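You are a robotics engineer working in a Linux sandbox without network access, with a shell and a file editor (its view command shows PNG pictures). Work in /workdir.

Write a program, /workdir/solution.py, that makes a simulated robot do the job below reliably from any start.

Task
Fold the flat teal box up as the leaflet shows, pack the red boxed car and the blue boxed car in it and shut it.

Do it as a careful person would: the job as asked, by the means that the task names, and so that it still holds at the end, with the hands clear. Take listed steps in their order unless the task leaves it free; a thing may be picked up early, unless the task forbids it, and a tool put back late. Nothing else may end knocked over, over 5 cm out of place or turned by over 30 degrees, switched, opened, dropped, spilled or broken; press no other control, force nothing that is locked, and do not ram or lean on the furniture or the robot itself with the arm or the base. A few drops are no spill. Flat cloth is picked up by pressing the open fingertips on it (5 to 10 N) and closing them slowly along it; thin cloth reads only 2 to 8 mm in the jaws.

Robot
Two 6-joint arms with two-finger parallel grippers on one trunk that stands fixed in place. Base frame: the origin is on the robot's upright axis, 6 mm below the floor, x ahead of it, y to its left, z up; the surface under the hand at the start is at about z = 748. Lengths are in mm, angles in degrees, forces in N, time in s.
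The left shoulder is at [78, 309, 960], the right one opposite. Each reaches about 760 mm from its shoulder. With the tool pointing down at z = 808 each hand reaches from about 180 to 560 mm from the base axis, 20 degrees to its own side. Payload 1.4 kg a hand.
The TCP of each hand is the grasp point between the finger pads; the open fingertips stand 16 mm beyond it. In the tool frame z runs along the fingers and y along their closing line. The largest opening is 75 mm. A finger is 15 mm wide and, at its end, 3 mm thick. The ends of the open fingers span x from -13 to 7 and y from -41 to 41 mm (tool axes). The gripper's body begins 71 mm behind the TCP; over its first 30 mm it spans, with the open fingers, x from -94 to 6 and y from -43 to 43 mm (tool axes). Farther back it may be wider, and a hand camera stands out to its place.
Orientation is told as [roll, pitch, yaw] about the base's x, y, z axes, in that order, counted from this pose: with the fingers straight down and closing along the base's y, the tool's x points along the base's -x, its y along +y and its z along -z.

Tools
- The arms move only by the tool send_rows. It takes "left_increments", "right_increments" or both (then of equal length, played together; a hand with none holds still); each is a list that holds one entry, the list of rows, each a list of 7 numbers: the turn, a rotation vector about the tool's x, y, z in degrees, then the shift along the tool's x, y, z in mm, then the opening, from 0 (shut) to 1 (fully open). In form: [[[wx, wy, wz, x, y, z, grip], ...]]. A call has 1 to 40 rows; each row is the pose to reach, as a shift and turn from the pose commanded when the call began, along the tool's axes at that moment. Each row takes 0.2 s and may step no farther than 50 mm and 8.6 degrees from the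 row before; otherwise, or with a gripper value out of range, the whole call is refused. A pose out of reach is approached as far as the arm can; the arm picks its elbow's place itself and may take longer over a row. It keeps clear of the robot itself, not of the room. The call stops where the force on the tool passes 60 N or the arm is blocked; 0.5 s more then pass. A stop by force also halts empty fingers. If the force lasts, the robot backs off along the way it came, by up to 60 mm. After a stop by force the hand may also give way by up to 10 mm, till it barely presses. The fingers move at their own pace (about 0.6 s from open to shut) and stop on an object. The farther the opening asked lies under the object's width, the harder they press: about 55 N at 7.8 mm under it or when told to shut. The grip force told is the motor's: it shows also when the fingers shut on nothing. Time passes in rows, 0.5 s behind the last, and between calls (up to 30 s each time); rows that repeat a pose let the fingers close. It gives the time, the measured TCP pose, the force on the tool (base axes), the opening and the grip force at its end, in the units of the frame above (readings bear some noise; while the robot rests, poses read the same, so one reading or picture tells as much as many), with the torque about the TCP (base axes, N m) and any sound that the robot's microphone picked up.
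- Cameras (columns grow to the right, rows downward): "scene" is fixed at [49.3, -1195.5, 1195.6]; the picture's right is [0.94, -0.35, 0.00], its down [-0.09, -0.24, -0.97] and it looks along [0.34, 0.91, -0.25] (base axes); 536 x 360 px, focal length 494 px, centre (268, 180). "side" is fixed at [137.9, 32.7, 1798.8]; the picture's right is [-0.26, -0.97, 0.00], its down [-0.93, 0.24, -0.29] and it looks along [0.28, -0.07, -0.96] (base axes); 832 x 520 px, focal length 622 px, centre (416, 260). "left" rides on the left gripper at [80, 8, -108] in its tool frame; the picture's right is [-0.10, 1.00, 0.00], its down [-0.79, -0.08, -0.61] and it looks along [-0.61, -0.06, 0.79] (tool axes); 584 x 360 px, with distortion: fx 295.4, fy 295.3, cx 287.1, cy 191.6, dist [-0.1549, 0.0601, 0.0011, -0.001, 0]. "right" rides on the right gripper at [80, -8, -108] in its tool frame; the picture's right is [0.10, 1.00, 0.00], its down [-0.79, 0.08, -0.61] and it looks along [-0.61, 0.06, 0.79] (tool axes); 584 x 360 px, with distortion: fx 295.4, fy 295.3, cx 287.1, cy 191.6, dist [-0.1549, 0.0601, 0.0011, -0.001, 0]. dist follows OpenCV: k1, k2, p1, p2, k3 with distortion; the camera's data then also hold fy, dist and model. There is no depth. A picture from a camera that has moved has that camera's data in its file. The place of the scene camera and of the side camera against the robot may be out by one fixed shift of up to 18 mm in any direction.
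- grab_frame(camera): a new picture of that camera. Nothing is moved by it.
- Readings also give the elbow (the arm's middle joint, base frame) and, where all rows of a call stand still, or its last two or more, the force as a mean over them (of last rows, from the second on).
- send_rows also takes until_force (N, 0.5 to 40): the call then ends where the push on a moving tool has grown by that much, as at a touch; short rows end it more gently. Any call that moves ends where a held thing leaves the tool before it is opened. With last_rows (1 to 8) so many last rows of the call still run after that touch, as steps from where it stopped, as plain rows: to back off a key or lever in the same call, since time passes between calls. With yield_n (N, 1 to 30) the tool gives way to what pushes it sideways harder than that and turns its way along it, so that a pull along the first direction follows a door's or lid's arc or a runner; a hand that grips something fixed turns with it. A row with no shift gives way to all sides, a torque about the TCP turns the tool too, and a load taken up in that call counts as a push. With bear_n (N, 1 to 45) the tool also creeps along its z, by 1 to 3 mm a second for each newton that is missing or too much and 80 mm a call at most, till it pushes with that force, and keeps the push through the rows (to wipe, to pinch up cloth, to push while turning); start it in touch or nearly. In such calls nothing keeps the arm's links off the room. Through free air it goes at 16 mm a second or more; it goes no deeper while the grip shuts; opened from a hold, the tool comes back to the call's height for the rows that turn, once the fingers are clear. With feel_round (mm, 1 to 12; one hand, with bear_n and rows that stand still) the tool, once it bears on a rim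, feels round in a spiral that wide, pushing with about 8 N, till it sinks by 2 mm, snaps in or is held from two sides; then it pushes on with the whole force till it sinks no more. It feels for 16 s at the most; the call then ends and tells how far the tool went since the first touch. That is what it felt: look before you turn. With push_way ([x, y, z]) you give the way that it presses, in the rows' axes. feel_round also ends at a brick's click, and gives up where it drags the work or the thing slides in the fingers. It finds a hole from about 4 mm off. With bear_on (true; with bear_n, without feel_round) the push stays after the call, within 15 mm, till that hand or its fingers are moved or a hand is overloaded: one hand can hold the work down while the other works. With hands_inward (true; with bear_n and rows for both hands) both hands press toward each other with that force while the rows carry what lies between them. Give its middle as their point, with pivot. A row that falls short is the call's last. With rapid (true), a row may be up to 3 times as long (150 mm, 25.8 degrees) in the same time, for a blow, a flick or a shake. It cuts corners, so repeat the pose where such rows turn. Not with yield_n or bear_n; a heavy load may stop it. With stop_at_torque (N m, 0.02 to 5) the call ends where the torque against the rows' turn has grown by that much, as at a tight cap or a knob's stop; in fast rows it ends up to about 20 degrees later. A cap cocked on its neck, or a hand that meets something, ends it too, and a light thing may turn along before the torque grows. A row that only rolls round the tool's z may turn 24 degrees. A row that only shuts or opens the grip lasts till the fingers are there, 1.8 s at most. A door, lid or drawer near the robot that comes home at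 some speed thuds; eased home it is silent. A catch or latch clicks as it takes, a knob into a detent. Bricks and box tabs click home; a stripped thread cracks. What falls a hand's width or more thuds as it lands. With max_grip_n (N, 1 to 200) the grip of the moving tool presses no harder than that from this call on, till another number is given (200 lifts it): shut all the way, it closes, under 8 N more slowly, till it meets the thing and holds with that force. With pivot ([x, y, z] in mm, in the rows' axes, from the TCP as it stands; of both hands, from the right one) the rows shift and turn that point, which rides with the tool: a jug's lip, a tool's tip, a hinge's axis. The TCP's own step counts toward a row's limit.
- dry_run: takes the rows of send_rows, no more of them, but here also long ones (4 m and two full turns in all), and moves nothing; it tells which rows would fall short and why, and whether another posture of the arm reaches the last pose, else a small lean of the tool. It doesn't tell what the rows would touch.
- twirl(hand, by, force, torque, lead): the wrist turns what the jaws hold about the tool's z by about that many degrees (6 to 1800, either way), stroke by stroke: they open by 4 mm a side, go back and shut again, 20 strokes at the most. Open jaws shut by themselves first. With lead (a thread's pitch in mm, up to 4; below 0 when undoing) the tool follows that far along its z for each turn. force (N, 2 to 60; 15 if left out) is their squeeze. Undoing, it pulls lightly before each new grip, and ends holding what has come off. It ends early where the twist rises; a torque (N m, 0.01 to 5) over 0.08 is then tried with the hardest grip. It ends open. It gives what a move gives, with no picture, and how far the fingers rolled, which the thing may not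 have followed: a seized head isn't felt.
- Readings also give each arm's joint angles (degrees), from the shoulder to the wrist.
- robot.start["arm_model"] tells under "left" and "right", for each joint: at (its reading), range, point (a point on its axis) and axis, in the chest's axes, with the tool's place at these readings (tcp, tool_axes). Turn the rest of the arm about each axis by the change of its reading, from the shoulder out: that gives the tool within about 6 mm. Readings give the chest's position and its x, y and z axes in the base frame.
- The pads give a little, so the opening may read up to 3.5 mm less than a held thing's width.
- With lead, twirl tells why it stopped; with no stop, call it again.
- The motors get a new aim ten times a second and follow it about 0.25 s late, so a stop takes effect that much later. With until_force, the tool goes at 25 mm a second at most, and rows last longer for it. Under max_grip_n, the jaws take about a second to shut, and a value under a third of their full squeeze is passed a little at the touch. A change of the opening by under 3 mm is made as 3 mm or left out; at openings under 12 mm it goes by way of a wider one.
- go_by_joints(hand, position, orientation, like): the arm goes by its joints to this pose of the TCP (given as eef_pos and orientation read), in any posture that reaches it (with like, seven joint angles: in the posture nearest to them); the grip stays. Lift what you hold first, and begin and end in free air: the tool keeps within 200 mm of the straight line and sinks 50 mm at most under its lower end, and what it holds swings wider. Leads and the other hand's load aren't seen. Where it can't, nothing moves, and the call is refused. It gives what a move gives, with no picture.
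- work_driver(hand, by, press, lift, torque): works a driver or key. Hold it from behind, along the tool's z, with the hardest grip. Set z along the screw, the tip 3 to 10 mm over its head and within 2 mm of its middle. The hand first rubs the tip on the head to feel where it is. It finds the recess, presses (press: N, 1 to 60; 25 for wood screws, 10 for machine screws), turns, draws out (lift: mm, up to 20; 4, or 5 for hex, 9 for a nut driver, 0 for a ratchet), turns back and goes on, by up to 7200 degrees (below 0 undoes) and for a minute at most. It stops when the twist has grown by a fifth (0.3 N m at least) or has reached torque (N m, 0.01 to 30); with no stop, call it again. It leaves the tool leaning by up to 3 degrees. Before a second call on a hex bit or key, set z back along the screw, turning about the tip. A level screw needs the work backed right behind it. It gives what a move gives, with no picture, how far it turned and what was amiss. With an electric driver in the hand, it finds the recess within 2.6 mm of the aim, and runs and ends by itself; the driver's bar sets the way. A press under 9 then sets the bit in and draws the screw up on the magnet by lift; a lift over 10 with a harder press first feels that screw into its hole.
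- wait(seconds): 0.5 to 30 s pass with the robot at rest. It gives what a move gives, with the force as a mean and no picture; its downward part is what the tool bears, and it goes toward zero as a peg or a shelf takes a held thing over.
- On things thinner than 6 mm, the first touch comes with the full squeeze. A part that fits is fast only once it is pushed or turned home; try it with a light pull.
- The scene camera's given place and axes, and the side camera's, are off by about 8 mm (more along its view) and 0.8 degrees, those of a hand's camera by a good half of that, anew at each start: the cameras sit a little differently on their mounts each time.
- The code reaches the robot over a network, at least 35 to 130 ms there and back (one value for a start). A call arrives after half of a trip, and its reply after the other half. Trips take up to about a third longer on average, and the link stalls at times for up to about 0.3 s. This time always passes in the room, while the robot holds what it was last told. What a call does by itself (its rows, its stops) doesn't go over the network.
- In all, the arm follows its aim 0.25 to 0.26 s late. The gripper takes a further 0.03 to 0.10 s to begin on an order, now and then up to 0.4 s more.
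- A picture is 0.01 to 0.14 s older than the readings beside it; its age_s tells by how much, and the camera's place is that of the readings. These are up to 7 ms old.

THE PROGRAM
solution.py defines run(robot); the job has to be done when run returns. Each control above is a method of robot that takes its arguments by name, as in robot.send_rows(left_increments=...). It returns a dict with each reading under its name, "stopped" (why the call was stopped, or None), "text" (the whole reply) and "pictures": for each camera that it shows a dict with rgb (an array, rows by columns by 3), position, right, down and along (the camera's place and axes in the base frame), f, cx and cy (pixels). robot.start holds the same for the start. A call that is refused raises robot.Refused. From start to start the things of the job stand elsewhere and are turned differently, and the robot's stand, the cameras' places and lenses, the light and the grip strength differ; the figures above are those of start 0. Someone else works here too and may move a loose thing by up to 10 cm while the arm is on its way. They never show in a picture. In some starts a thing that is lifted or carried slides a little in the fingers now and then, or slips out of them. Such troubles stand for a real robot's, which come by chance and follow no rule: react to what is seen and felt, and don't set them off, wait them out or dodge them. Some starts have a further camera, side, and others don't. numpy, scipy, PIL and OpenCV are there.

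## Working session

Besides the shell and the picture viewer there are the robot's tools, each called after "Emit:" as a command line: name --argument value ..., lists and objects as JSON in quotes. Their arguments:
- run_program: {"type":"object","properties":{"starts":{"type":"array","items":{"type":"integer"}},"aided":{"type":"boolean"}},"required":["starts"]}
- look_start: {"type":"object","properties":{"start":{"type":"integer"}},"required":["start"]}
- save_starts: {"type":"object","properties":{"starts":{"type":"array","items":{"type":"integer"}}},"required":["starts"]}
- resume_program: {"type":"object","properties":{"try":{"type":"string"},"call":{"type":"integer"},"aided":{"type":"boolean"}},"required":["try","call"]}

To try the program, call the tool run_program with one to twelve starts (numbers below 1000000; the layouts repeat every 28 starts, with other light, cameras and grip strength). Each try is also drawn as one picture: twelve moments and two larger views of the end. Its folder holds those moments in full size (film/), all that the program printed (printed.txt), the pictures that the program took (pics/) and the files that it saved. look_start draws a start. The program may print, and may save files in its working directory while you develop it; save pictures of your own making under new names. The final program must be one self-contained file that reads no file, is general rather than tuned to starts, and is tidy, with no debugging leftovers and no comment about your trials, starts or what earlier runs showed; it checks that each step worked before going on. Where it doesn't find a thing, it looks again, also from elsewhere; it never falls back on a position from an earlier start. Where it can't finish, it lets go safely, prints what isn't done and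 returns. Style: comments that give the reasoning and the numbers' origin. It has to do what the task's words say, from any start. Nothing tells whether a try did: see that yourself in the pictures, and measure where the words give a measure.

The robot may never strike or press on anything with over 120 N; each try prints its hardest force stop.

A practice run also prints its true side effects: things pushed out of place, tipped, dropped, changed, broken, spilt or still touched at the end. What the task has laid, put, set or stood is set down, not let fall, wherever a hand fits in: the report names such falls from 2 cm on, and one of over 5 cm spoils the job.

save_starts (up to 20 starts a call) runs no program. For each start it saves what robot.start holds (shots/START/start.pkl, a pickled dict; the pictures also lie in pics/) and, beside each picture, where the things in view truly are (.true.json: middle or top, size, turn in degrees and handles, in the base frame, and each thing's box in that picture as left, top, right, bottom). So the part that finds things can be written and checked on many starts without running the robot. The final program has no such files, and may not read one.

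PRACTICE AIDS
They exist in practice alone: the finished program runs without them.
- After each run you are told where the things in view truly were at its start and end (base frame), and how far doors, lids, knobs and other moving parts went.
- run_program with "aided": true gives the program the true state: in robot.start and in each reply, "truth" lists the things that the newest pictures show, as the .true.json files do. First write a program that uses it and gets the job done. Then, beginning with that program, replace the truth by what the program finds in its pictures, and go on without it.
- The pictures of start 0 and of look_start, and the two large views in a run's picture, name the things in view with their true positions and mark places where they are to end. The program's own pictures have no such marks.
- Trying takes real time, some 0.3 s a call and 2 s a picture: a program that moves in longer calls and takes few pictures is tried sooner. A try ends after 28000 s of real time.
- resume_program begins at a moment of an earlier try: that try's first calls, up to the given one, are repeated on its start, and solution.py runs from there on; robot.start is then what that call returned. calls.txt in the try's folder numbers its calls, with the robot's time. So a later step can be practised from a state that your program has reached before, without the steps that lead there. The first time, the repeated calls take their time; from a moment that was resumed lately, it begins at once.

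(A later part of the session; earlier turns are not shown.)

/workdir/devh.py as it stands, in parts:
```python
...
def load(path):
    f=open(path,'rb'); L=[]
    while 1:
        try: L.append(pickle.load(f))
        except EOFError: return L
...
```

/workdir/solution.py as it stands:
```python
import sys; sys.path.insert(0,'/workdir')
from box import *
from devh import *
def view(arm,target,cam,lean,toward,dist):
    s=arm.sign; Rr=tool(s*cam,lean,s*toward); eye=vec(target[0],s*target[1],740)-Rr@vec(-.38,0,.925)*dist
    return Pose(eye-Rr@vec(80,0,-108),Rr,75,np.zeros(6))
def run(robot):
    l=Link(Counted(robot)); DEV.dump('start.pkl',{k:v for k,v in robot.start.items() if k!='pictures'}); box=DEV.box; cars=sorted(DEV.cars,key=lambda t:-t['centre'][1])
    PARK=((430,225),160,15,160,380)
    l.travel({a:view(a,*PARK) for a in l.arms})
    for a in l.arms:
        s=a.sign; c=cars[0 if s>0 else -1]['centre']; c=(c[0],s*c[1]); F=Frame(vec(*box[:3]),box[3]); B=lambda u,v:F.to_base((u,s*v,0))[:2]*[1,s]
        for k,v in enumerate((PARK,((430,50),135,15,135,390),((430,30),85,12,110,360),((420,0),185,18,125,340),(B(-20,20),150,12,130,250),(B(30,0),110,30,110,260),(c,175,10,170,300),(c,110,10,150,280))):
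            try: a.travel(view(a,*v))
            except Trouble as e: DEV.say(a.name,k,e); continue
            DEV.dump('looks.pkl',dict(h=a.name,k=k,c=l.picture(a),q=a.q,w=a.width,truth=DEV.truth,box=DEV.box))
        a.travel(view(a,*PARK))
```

```bash
cd /workdir && for r in 028 031 033 034 035 036 037 038 039 040 041 042 043 044 045 046 047 048 049 050 051 052; do echo "=== $r"; cat runs/${r}_start6/solution.py | tail -n +3 | cut -c1-420; done | head -c 26000
```

```text
=== 028
def run(robot):
    b=Rig.load(robot,'/workdir/runs/026_start6/state_sides2.pkl'); sync(b)
    b.box=pickle.load(open('/workdir/runs/021_start6/state_sides.pkl','rb')).box
    ear(b,1,-1,140); ear(b,-1,-1,140); b.save('ears')
    frontB(b); roll(b)
=== 031
def run(robot):
    b=Rig.load(robot,'/workdir/runs/021_start6/state_sides.pkl'); sync(b); dry=type(robot).__name__=='R'
    overbend(b,1,150)
    if dry: b.ang.update(LS=86,LFE=-15)
    ear(b,-1,-1,145); need(b,RFE=(60,100))
    b.move(left=b.at('left',(-40,130,110),lean(V,20,az(120))))
    p,R=pinch(b,'right',-1,35,10); carry(b,'right',p,R,(388,36),-54)
    b.move(right=[b.at('right',*wallpose(-1,a,35,10),F=(0,0,-8)) for a in np.linspace(b.ang['RS'],95,5)],rstep=4,hold=2); T(b,'upright','right'); b.wall=wallpose(-1,95,35,10)
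    ear2(b,1,-1,140); b.save('ears')
    roll(b)
=== 033
def run(robot):
    b=Rig.load(robot,'/workdir/runs/031_start6/state_ears.pkl'); sync(b); dry=type(robot).__name__=='R'
    roll(b)
    roll2(b)
=== 034
def run(robot):
    b=Rig.load(robot,'/workdir/runs/032_start6/state_f2.pkl'); sync(b); v0=25
    h='left'; R=lambda l:rv([0,-l,0])@lean(V,np.interp(l,[20,36],[15,8]),-V); side=1 if R(0)[0,1]>0 else -1
    def P(z,g,F=0,l=0): return b.at(h,(-64,v0,z),R(l),TIP,g,-F*Z)
    def S(t): T(b,t,h); print('   ',b.force(h),[ (k,b.last[k]) for k in b.last if 'sound' in k or 'hear' in k])
    b.move(left=P(28,.2),hold=1); S('open')
    b.move(left=P(16,.2,6),step=3,hold=1); S('down')
    b.move(left=P(16,0,6),hold=5,kw=dict(max_grip_n=12)); S('pinch')
    for F in (12,20,28):
        b.move(left=P(12,0,F),step=3,hold=1); S(f'push {F}')
    b.move(left=P(b.rel(h)[2],0,0),hold=1); b.move(left=P(b.rel(h)[2],.3,0),hold=3); S('rel')
    b.save('f3')
=== 035
def run(robot):
    b=Rig.load(robot,'/workdir/runs/021_start6/state_sides.pkl'); sync(b); dry=type(robot).__name__=='R'
    overbend2(b,1)
    if dry: b.ang.update(LS=92,LFE=-40,LBE=-40)
    ear(b,-1,-1,145); need(b,RFE=(60,100))
    b.move(left=b.at('left',(-40,130,110),lean(V,20,az(120))))
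    p,R=pinch(b,'right',-1,35,10); carry(b,'right',p,R,(388,36),-54)
    b.move(right=[b.at('right',*wallpose(-1,a,35,10),F=(0,0,-8)) for a in np.linspace(b.ang['RS'],82,3)],rstep=4,hold=2); b.save('p1')
    ear2(b,1,-1,140); b.save('ears')
    roll(b); roll3(b)
=== 036
def run(robot):
    b=Rig.load(robot,'/workdir/runs/035_start6/state_f2.pkl'); sync(b); v0=25
    h='left'; R=lambda l:rv([0,-l,0])@lean(V,np.interp(l,[20,36],[15,8]),-V); side=1 if R(0)[0,1]>0 else -1
    def P(z,g,F=0,l=0): return b.at(h,(-62,v0+3,z),R(l),TIP,g,-F*Z)
    def S(t): T(b,t,h); print('   ',b.force(h),b.last['left_finger_force'])
    for N in (30,40,200):
        b.move(left=P(20,0,0),hold=5,kw=dict(max_grip_n=N)); S(f'pinch {N}')
    for F in (12,24):
        b.move(left=P(16,0,F),step=3,hold=1); S(f'push {F}')
    b.move(left=P(b.rel(h)[2],0,0),hold=1); b.move(left=P(b.rel(h)[2],.3,0),hold=3); S('rel')
    b.save('f3'); print(b.last['text'])
=== 037
def run(robot):
    b=Rig.load(robot,'/workdir/runs/035_start6/state_f2.pkl'); sync(b); v0=25
    h='left'; R=lambda l:rv([0,-l,0])@lean(V,np.interp(l,[20,36],[15,8]),-V); side=1 if R(0)[0,1]>0 else -1
    def P(z,g,F=0,l=0): return b.at(h,(-62,v0+3,z),R(l),TIP,g,-F*Z)
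    def S(t): T(b,t,'right'); print('   ',b.L.w)
    b.move(left=P(20,0,0),hold=5,kw=dict(max_grip_n=45)); b.move(left=P(20,0,5))
    p,Rw=wallpose(-1,92,35,10); b.move(right=b.at('right',p,Rw)); b.jaws('right',.3); b.move(right=b.at('right',p+Z*60,Rw,g=.3)); S('let go'); b.jaws('right',0)
    Rp=lean(az(-25),23,-U)
    b.move(right=[b.at('right',(-61,-58,75),Rp)],hold=1); b.move(right=[b.at('right',(-61,-58,48),Rp)],step=6); S('on')
    for F in (8,16,24): b.move(right=[b.at('right',(-61,-58,46),Rp,F=-Z*F)],step=6,hold=1); S(F)
    for N in (20,12,8,5):
        b.move(left=P(20,0,5),hold=3,kw=dict(max_grip_n=N)); S(f'pinch {N}')
    b.jaws(h,.3); S('open'); b.move(right=[b.at('right',(-61,-58,48),Rp),b.at('right',(-61,-58,80),Rp)]); S('off')
    b.save('f3')
=== 038
def run(robot):
    b=Rig.load(robot,'/workdir/runs/037_start6/state_f3.pkl'); sync(b)
    b.move(right=b.at('right',(40,-150,130),lean(az(-60),20,az(230))))
    p,R=A(-62,28,20),lean(V,15,-V); b.jaws('left',0,45); carry(b,'left',p,R,(325,100),-74)
    b.jaws('left',.3); b.move(left=[b.at('left',p+Z*60,R,g=.3),b.at('left',(-150,0,130),R,g=1)]); b.save('p2')
    crease(b,'right',(190,-71.8),-V,35,U,31,170,dwell=0)
    crease(b,'right',(240.5,0),U,36,-V,30,170,dwell=0)
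    crease(b,'right',(190,71.8),V,35,U,31,170,dwell=25)
    b.save('w')
=== 039
def run(robot):
    b=Rig.load(robot,'/workdir/runs/038_start6/state_p2.pkl'); sync(b)
    crease(b,'right',(190,-71.8),-V,35,U,33,170,dwell=0); need(b,RW=(70,120))
    crease(b,'right',(190,71.8),V,35,U,33,170,dwell=25)
    crease(b,'right',(240.5,0),U,36,-V,32,170,dwell=0)
    b.save('w')
=== 040
def run(robot):
    b=Rig.load(robot,'/workdir/runs/038_start6/state_p2.pkl'); sync(b)
    crease(b,'right','RW',(190,-71.8),-V,35,U,172,87)
    crease(b,'right','LW',(190,71.8),V,35,U,172,87,dwell=20)
    crease(b,'right','FL',(240.5,0),U,36,-V,172,87)
    b.save('w')
=== 041
def run(robot):
    b=Rig.load(robot,'/workdir/runs/040_start6/state_w.pkl'); sync(b)
    b.move(right=b.at('right',(260,-20,90),lean(U,15,-V),g=1))
    pinchfront(b); carry(b,'left',*FWP,(295,90),-62); dropfront(b)
    b.move(left=b.at('left',(0,60,100),lean(V,5,az(230)),g=1))
    hold(b,"right",(210,-15),lean(az(-25),24,-V),F=12)
    backear(b,'left',1,(270,215)); backear(b,'left',-1,(130,145)); unhold(b); b.save('be')
    b.move(left=b.at('left',(-20,0,100),lean(V,5,az(200)),g=1))
    pinchfront(b); lidup(b)
=== 042
def run(robot):
    b=Rig.load(robot,'/workdir/runs/041_start6/state_be.pkl'); sync(b); relook(b,'left'); relook(b,'right')
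    hold(b,"right",(210,-15),lean(az(-25),24,-V),F=12)
    backear(b,'left',-1,(130,145),150); backear(b,'left',1,(270,215),150);  unhold(b); b.save('be')
    b.move(left=b.at('left',(-20,0,100),lean(V,5,az(200)),g=1))
    pinchfront(b); lidup(b)
=== 043
def run(robot):
    b=Rig.load(robot,'/workdir/runs/042_start6/state_up.pkl'); sync(b); dry=type(robot).__name__=='R'
    b.move(right=lidpose(b,92,14,75,18,1.5),step=5,hold=1); T(b,'up','right'); robot.wait(seconds=30); b.n+=1
    b.move(right=[lidpose(b,a,0,s,l,0) for a,s,l in((80,85,28),(60,105,38),(42,125,38),(42,150,20))],step=15); T(b,'rest')
    dropfront(b)
    c,y,_=truecar(b,'left',0) if not dry else (A(-20,230,0),60,0); packcar(b,'left',c,y,31)
    Rs=lean(az(150),20,-V); b.move(left=b.at('left',(-150,30,90),Rs,g=1))
    b.move(right=[b.at('right',(280,-90,130),lean(U,10,-V))])
    c,y,_=truecar(b,'right',1) if not dry else (A(340,-195,0),-10,0); b.move(right=b.at('right',(*c[:2],100),tool(-Z,az(-60)),g=1))
    packcar(b,'right',c,y,-31,); b.save('cars')
=== 044
def run(robot):
    b=Rig.load(robot,'/workdir/runs/042_start6/state_up.pkl'); sync(b); dry=type(robot).__name__=='R'
    b.move(right=lidpose(b,92,14,75,18,1.5),step=5,hold=1); T(b,'up','right'); robot.wait(seconds=30); b.n+=1
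    b.move(right=[lidpose(b,a,0,s,l,0) for a,s,l in((80,85,28),(60,105,38),(42,125,38),(42,150,20))],step=15); T(b,'rest')
    dropfront(b); resync(b,'left'); resync(b,'right')
    c,y,_=truecar(b,'left',0) if not dry else (A(-20,230,0),60,0); packcar(b,'left',c,y,31)
    Rs=lean(az(150),20,-V); b.move(left=b.at('left',(-150,30,90),Rs,g=1))
    b.move(right=[b.at('right',(280,-90,130),lean(U,10,-V))])
    c,y,_=truecar(b,'right',1) if not dry else (A(340,-195,0),-10,0); b.move(right=b.at('right',(*c[:2],100),tool(-Z,az(-60)),g=1))
    packcar(b,'right',c,y,-31,); b.move(right=b.at('right',(6,-31,190),tool(-Z,az(-20)),g=1)); b.move(right=b.at('right',(200,-31,190),tool(-Z,-V),g=1));  b.save('cars'); sync(b)
    if dry: b.ang['BW']=45
    shut(b)
=== 045
def run(robot):
    b=Rig.load(robot,'/workdir/runs/044_start6/state_shut.pkl'); sync(b); h='right'; Rs=lean(az(150),24,-V)
    b.move(right=lidpose(b,91,66,88,28,1.3),step=8,hold=1); T(b,'eased',h)
    b.move(left=[b.at('left',(-85,35,56),Rs),b.at('left',(-60,35,54),Rs,F=U)],step=8,hold=1); T(b,'poked','left')
    for a,ld,s,l in ((88,78,88,28),(90,85,88,28)):
        b.move(right=lidpose(b,a,ld,s,l,2),step=8,hold=1); T(b,f'{a} {ld} {lidface(a,ld,s)[0]}',h)
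    b.move(left=b.at('left',(-100,35,80),Rs))
    for F in (3,8,15): b.move(right=lidpose(b,91,92,88,20,F),hold=1); T(b,'pressed',h)
    b.save('shut')
    b.move(right=[lidpose(b,91,92,88,20,0),b.at(h,(0,0,140),lean(U,20,-V))],step=8); T(b,'off')
    b.r.wait(seconds=10); b.ang={}; sync(b); print(b.ang)
=== 046
import time
def run(robot):
    b=Rig.load(robot,'/workdir/runs/045_start6/state_shut.pkl'); sync(b); h='right'; t=time.time()
    for i in range(10): robot.wait(seconds=30)
    print(time.time()-t)
    for z in (46,52,58,66,76):
        b.move(right=[b.at(h,(-19,0,z),lean(U,20,-V))],step=8,hold=2); T(b,'off',h)
    b.move(right=[b.at(h,(0,0,180),lean(U,20,-V))],step=8); T(b,'off')
    for i in range(3): b.r.wait(seconds=20); b.ang={}; sync(b); print(b.ang['BW'],b.ang['LID'],b.ang.get('FL'))
=== 047
def run(robot):
    b=Rig.load(robot,'/workdir/runs/037_start6/state_f3.pkl'); sync(b); dry=type(robot).__name__=='R'
    if dry: b.ang.update(LS=89,RS=89,LBE=-35)
    b.move(right=b.at('right',(130,-130,130),lean(U,10,az(240)),g=1))
    p,R=FWP; b.move(left=b.at('left',p,R,g=.3),hold=1); b.jaws('left',0,45)
    carry(b,'left',p,R,(305,70),-68); b.move(left=b.at('left',p,R,F=-6*Z),hold=1); b.save('p2')
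    backear2(b,-1); backear2(b,1); b.save('be')
    b.move(right=b.at('right',(170,-30,110),lean(U,10,az(270)),g=1))
    crease2(b,'right','RW',(190,-71.8),-V,35,U,172,88,dwell=10)
    crease2(b,'right','LW',(190,71.8),V,35,U,172,88,dwell=10); b.save('w')
    crease2(b,'right','FL',(240.5,0),U,36,-V,125,58); b.save('fl')
=== 048
def run(robot):
    b=Rig.load(robot,'/workdir/runs/047_start6/state_be.pkl'); sync(b); dry=type(robot).__name__=='R'
    b.move(right=b.at('right',(170,-30,110),lean(U,10,az(270)),g=1))
    crease3(b,'right','RW',(190,-71.8),-V,35,U,172,88)
    crease3(b,'right','LW',(190,71.8),V,35,U,172,88); b.save('w')
    crease3(b,'right','FL',(240.5,0),U,36,-V,125,56); b.save('fl')
    relook(b,'left'); lidup(b)
    b.move(right=[lidpose(b,a,0,s,l,0) for a,s,l in((80,85,28),(60,105,38),(40,125,38),(40,150,20))],step=15); T(b,'rest')
    dropfront(b); resync(b,'left'); resync(b,'right')
    c,y,_=truecar(b,'left',0) if not dry else (A(-60,230,0),68,0); packcar(b,'left',c,y,31)
    Rs=lean(az(150),20,-V); b.move(left=b.at('left',(-150,30,90),Rs,g=1))
    b.move(right=[b.at('right',(280,-90,130),lean(U,10,-V))])
    c,y,_=truecar(b,'right',1) if not dry else (A(360,-140,0),0,0); b.move(right=b.at('right',(*c[:2],100),tool(-Z,az(-60)),g=1))
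    packcar(b,'right',c,y,-31,); b.move(right=b.at('right',(6,-31,190),tool(-Z,az(-20)),g=1)); b.move(right=b.at('right',(200,-31,190),tool(-Z,-V),g=1));  b.save('cars'); sync(b)
    if dry: b.ang.update(BW=45,FL=65)
    shut2(b)
=== 049
def run(robot):
    b=Rig.load(robot,'/workdir/runs/048_start6/state_up.pkl'); sync(b); dry=type(robot).__name__=='R'
    b.move(right=[lidpose(b,a,0,s,l,0) for a,s,l in((80,85,28),(60,105,38),(40,125,38),(40,150,20))],step=15); T(b,'rest')
    dropfront(b); resync(b,'left'); resync(b,'right'); relook(b,'left'); relook(b,'right')
    c,y,_=truecar(b,'left',0) if not dry else (A(-60,230,0),68,0); packcar(b,'left',c,y,31)
    Rs=lean(az(150),20,-V); b.move(left=b.at('left',(-150,30,90),Rs,g=1))
    b.move(right=[b.at('right',(280,-90,130),lean(U,10,-V))]); relook(b,'right')
    c,y,_=truecar(b,'right',1) if not dry else (A(360,-140,0),0,0); b.move(right=b.at('right',(*c[:2],100),tool(-Z,az(-60)),g=1))
    packcar(b,'right',c,y,-31,); b.move(right=b.at('right',(6,-31,190),tool(-Z,az(-20)),g=1)); b.move(right=b.at('right',(200,-31,190),tool(-Z,-V),g=1));  b.save('cars'); sync(b)
    if dry: b.ang.update(BW=45,FL=65)
    shut2(b)
=== 050
def run(robot):
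    b=Rig.load(robot,'/workdir/runs/048_start6/state_up.pkl'); sync(b); dry=type(robot).__name__=='R'
    b.move(right=[lidpose(b,a,0,s,l,0) for a,s,l in((80,85,28),(60,105,38),(40,125,38),(40,150,20))],step=15); T(b,'rest')
    dropfront(b); resync(b,'left'); resync(b,'right'); relook(b,'left'); relook(b,'right')
    c,y,_=truecar(b,'left',0) if not dry else (A(-60,230,0),68,0); packcar(b,'left',c,y,31)
    Rs=lean(az(150),20,-V); b.move(left=b.at('left',(-150,30,90),Rs,g=1))
    b.move(right=[b.at('right',(280,-90,130),lean(U,10,-V))]); relook(b,'right')
    c,y,_=truecar(b,'right',1) if not dry else (A(360,-140,0),0,0); b.move(right=b.at('right',(*c[:2],100),tool(-Z,az(-60)),g=1))
    b.save('red'); DRY.append(''); packcar(b,'right',c,y,-31,); print(b.last['text'][:1500]); return
    b.move(right=b.at('right',(6,-31,170),tool(-Z,az(-20)),g=1)); b.move(right=b.at('right',(200,-31,190),tool(-Z,-V),g=1));  b.save('cars'); sync(b)
    if dry: b.ang.update(BW=45,FL=65)
    shut2(b)
=== 051
def run(robot):
    b=Rig.load(robot,'/workdir/runs/048_start6/state_up.pkl'); sync(b); dry=type(robot).__name__=='R'
    b.move(right=[lidpose(b,a,0,s,l,0) for a,s,l in((80,85,28),(60,105,38),(40,125,38),(40,150,20))],step=15); T(b,'rest')
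    dropfront(b); relook(b,'left'); relook(b,'right')
    c,y,_=truecar(b,'left',0) if not dry else (A(-60,230,0),68,0); packcar(b,'left',c,y,31)
    Rs=lean(az(150),10,-V); b.move(left=b.at('left',(-170,110,160),Rs,g=1))
    b.move(right=[b.at('right',(280,-90,150),lean(U,10,-V))]); relook(b,'right')
    c,y,_=truecar(b,'right',1) if not dry else (A(360,-140,0),0,0); b.move(right=b.at('right',(*c[:2],100),tool(-Z,az(-60)),g=1))
    packcar(b,'right',c,y,-31,); b.move(right=b.at('right',(30,-31,170),lean(U,8,az(-20)),g=1)); b.move(right=b.at('right',(200,-31,180),tool(-Z,-V),g=1));  b.save('cars'); sync(b)
    if dry: b.ang.update(BW=35,FL=65)
    shut2(b)
=== 052
def run(robot):
    b=Rig.load(robot,'/workdir/runs/051_start6/state_cars.pkl'); sync(b); dry=type(robot).__name__=='R'
    if dry: b.ang.update(BW=35,FL=65)
    shut3(b)
```

View /workdir/runs/052_start6/film.png

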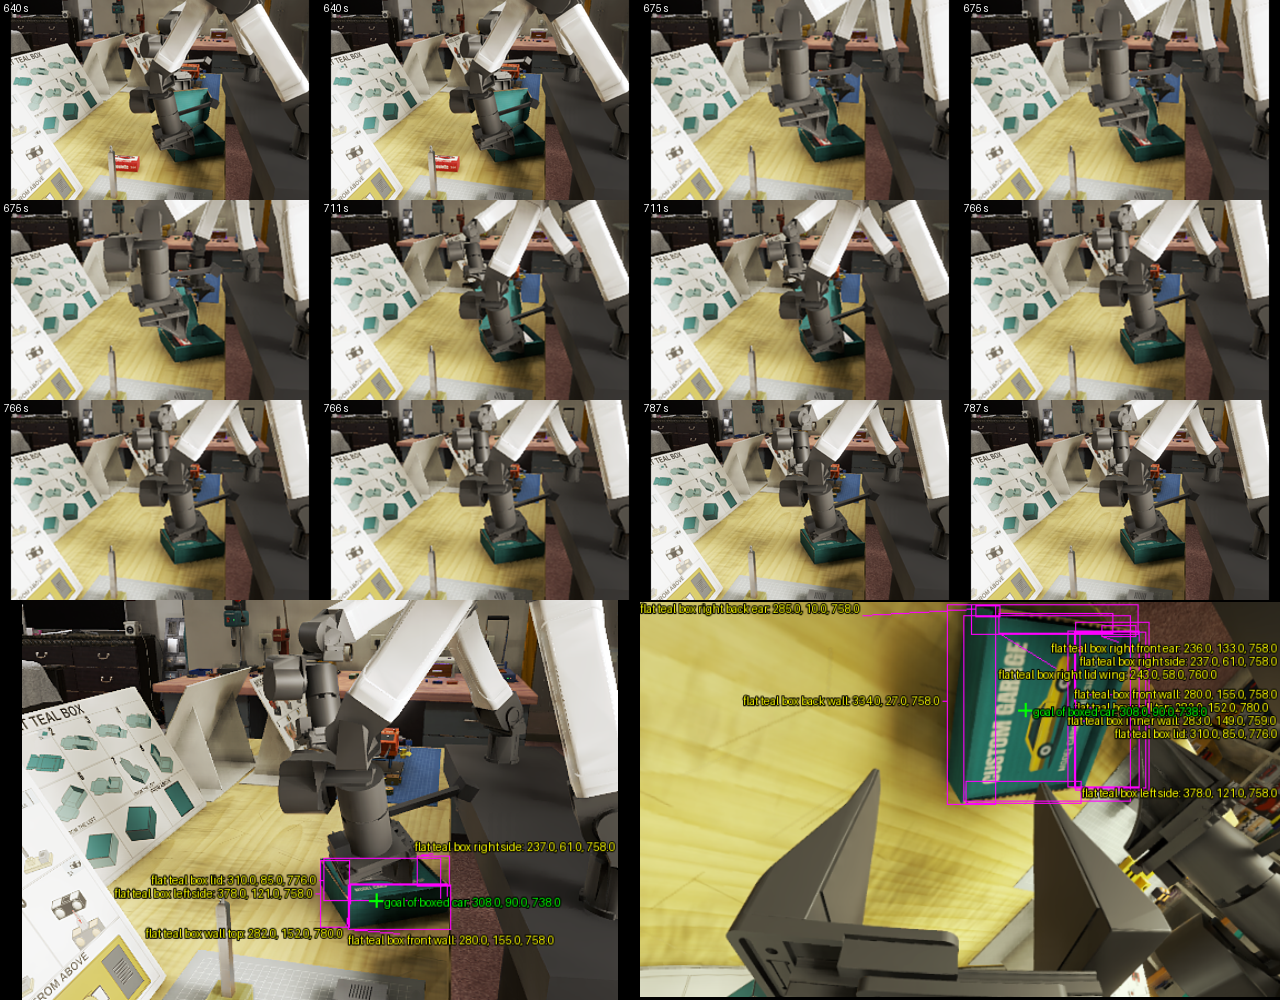

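```bash
cd /workdir && cat > m2.py <<'E'
import cv2,numpy as np
def sheet(ims,cols,name='v/a.png',w=None):
    if w: ims=[cv2.resize(i,(w,int(i.shape[0]*w/i.shape[1])),interpolation=cv2.INTER_AREA) for i in ims]
    H=max(i.shape[0] for i in ims); W=max(i.shape[1] for i in ims)
    ims=[cv2.copyMakeBorder(i if i.ndim==3 else cv2.cvtColor(i,cv2.COLOR_GRAY2BGR),0,H-i.shape[0],0,W-i.shape[1],cv2.BORDER_CONSTANT) for i in ims]
    while len(ims)%cols: ims.append(ims[0]*0)
    cv2.imwrite('/workdir/'+name,np.vstack([np.hstack(ims[i:i+cols]) for i in range(0,len(ims),cols)]))
E
python -c "
from devh import *; from m2 import *
ims=[]
for s in (27,14,11):
    for v in load(f'runs/053_start{s}/looks.pkl'):
        if v['k']<4:
            im=v['c']['rgb'][:,:,::-1].copy(); cv2.putText(im,f'{s} {v[\"h\"]} {v[\"k\"]}',(5,25),0,.8,(0,0,255),2); ims.append(im)
sheet(ims,4,w=440)
print({k:x for k,x in v['c'].items() if k!='rgb'})
"
```

```text
{'position': array([ 491.6, -332.2,  984.1]), 'right': array([-1. ,  0.3, -0.1]), 'down': array([0.1, 0.7, 0.7]), 'along': array([ 0.3,  0.7, -0.7]), 'f': 295.4, 'cx': 287.1, 'cy': 191.6, 'fy': 295.3, 'dist': array([-0.2,  0.1,  0. , -0. ,  0. ]), 'model': 'radial', 'age_s': 0.04}
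```

View /workdir/v/a.png

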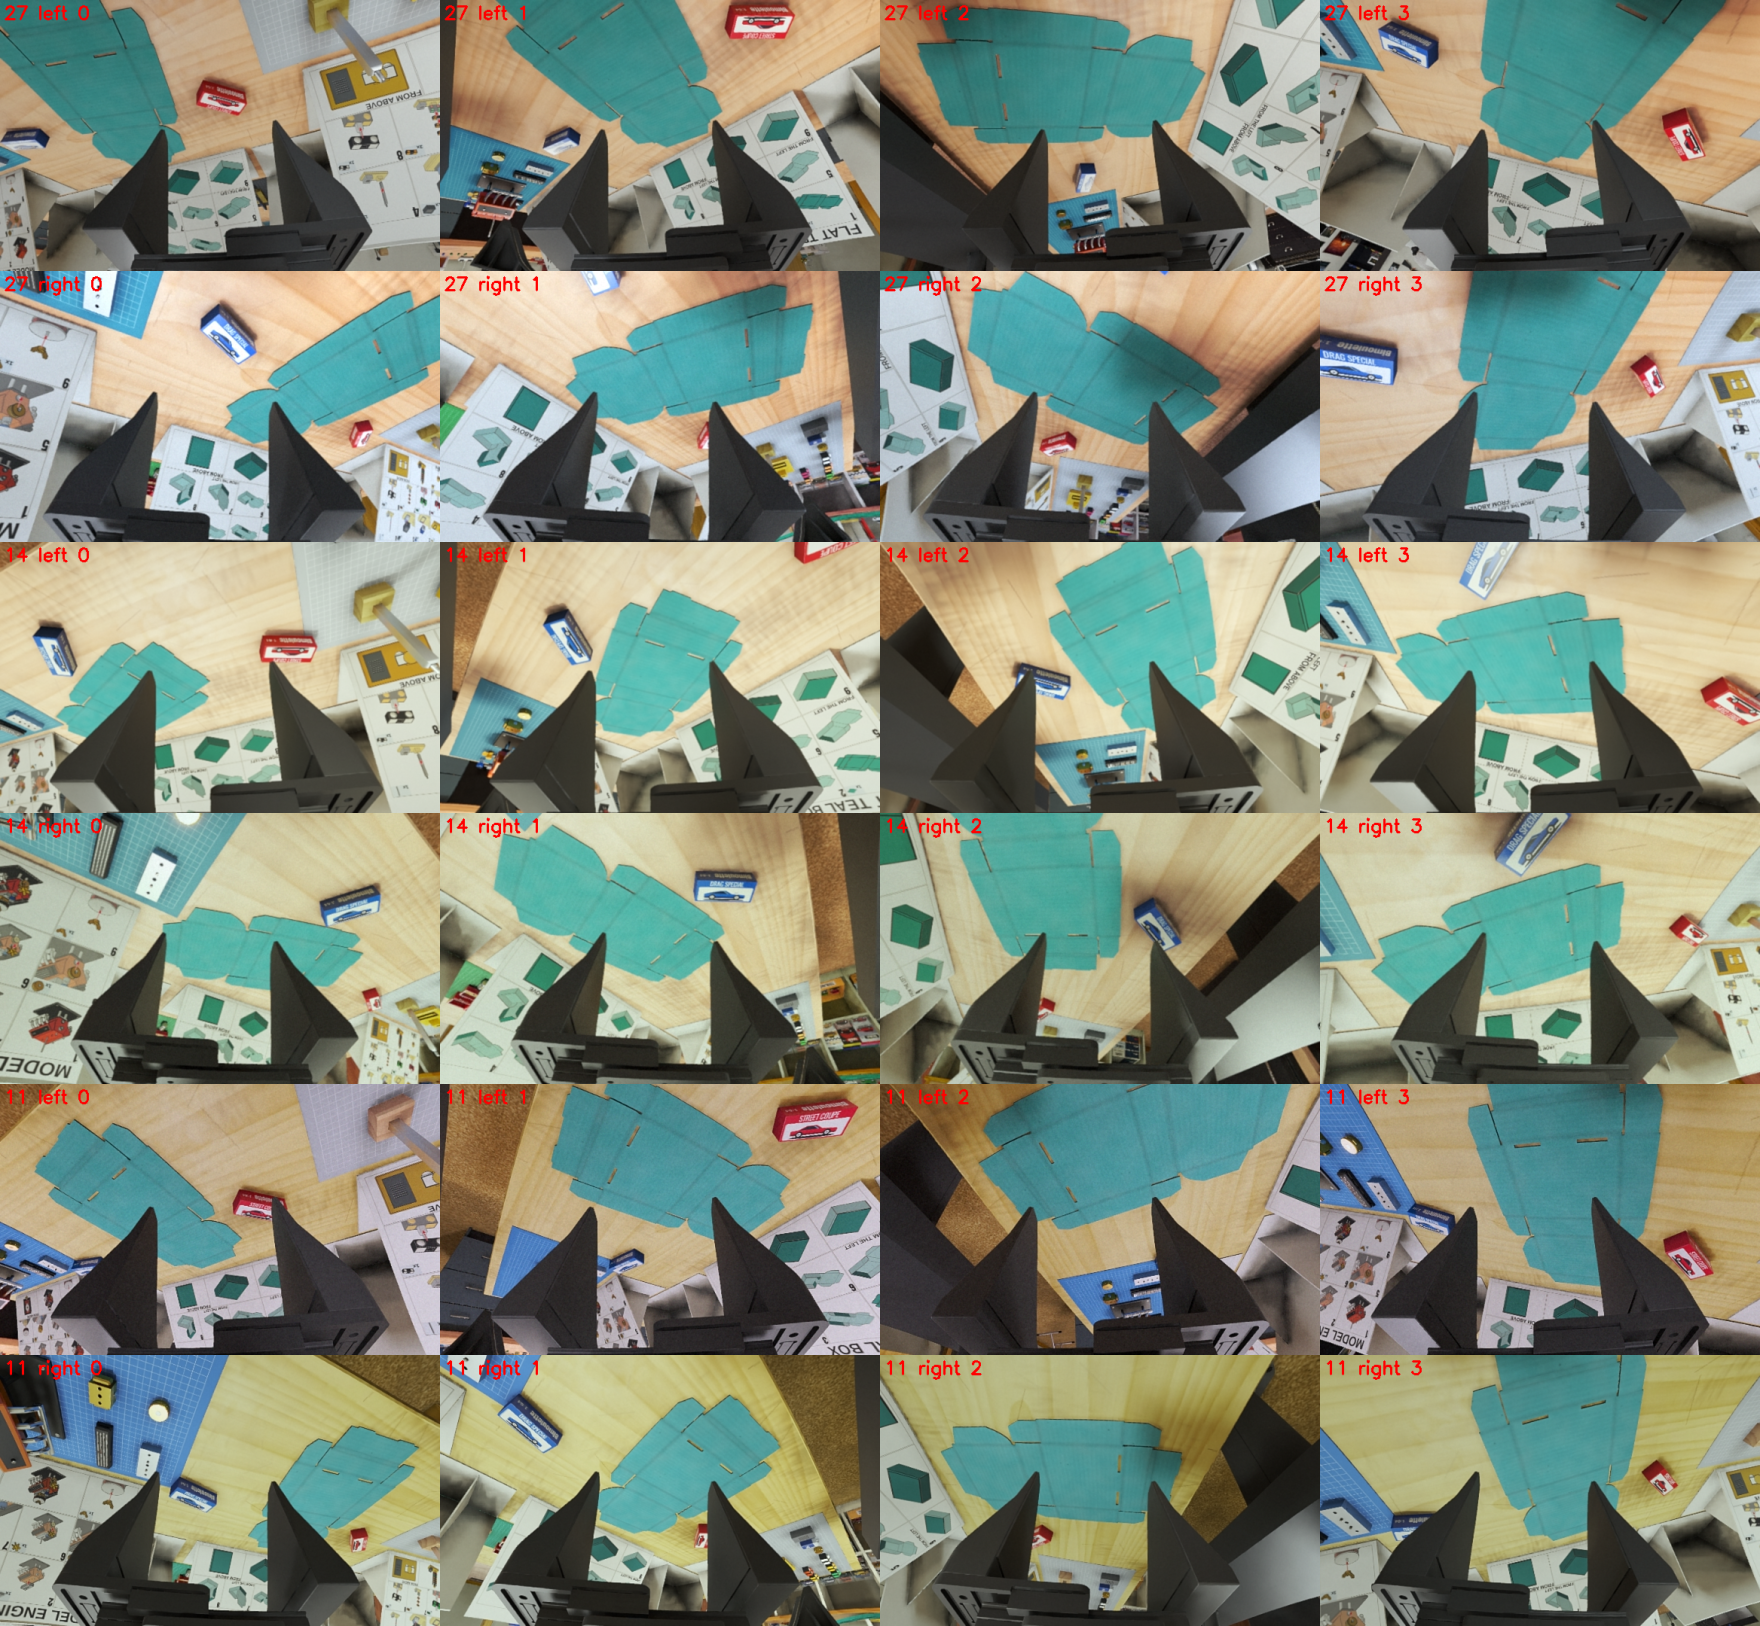

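```bash
cd /workdir && python -c "
from devh import *; from m2 import *
import glob
ims=[]
for r in ('021','035','047','048','051','052'):
    L=load(f'runs/{r}_start6/looks.pkl')
    print(r,len(L))
    for i,v in enumerate(L):
        if r=='047' and i>1: continue
        im=v['c']['rgb'][:,:,::-1].copy(); cv2.putText(im,f'{r} {i} {v[\"h\"]}',(5,25),0,.8,(0,0,255),2); ims.append(im)
print(len(ims))
sheet(ims,5,w=380)
"
```

```text
Traceback (most recent call last):
  File "<string>", line 6, in <module>
    L=load(f'runs/{r}_start6/looks.pkl')
  File "/workdir/devh.py", line 6, in load
    f=open(path,'rb'); L=[]
FileNotFoundError: [Errno 2] No such file or directory: 'runs/021_start6/looks.pkl'
```

View /workdir/v/a.png

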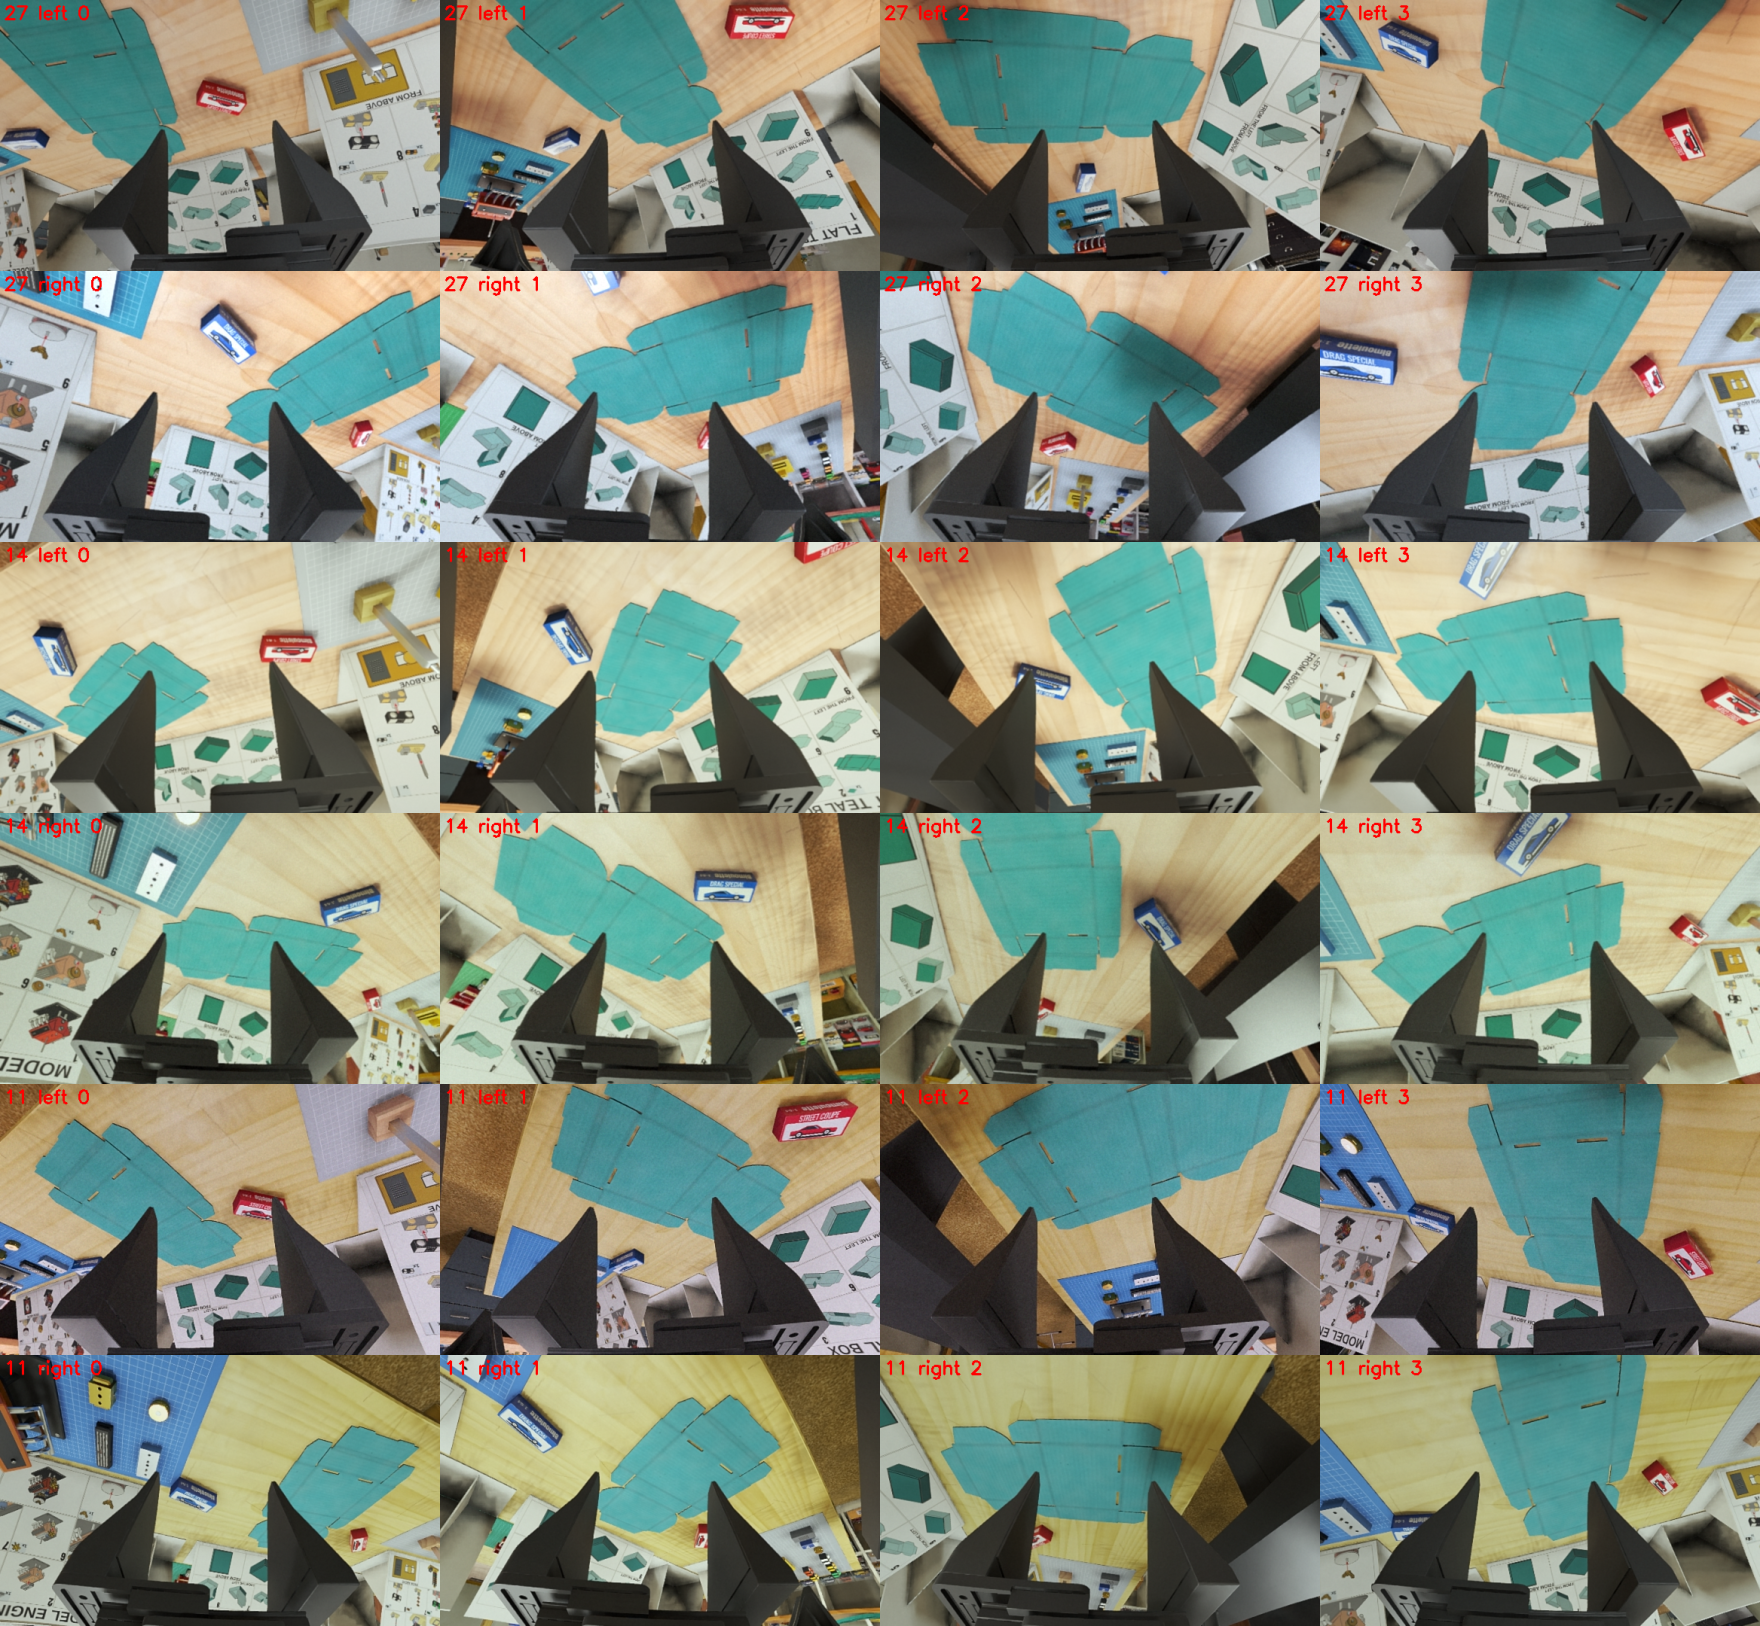

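```bash
cd /workdir && ls runs/*/looks.pkl | tr '\n' ' '; python -c "
from devh import *; from m2 import *
import glob
ims=[]
for r in ('047','048','051','052'):
    L=load(f'runs/{r}_start6/looks.pkl')
    print(r,len(L))
    for i,v in enumerate(L):
        if r=='047' and i>1 or r=='048' and i>9 or r=='051' and i>2: continue
        im=v['c']['rgb'][:,:,::-1].copy(); cv2.putText(im,f'{r} {i} {v[\"h\"]}',(5,25),0,.8,(0,0,255),2); ims.append(im)
print(len(ims))
sheet(ims[:16],4,'v/b.png',w=400)
" && ls runs/035_start6/pics | head -50
```

```text
runs/040_start6/looks.pkl runs/041_start6/looks.pkl runs/042_start6/looks.pkl runs/044_start6/looks.pkl runs/047_start6/looks.pkl runs/048_start6/looks.pkl runs/049_start6/looks.pkl runs/050_start6/looks.pkl runs/051_start6/looks.pkl runs/052_start6/looks.pkl runs/053_start11/looks.pkl runs/053_start12/looks.pkl runs/053_start13/looks.pkl runs/053_start14/looks.pkl runs/053_start27/looks.pkl runs/053_start3/looks.pkl 047 17
048 13
051 5
052 2
17
181_side.json
181_side.png
182_side.json
182_side.png
184_left.json
184_left.png
187_right.json
187_right.png
196_side.json
196_side.png
198_right.json
198_right.png
200_left.json
200_left.png
214_side.json
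214_side.png
215_side.json
215_side.png
218_right.json
218_right.png
226_left.json
226_left.png
239_side.json
239_side.png
241_left.json
241_left.png
252_side.json
252_side.png
```

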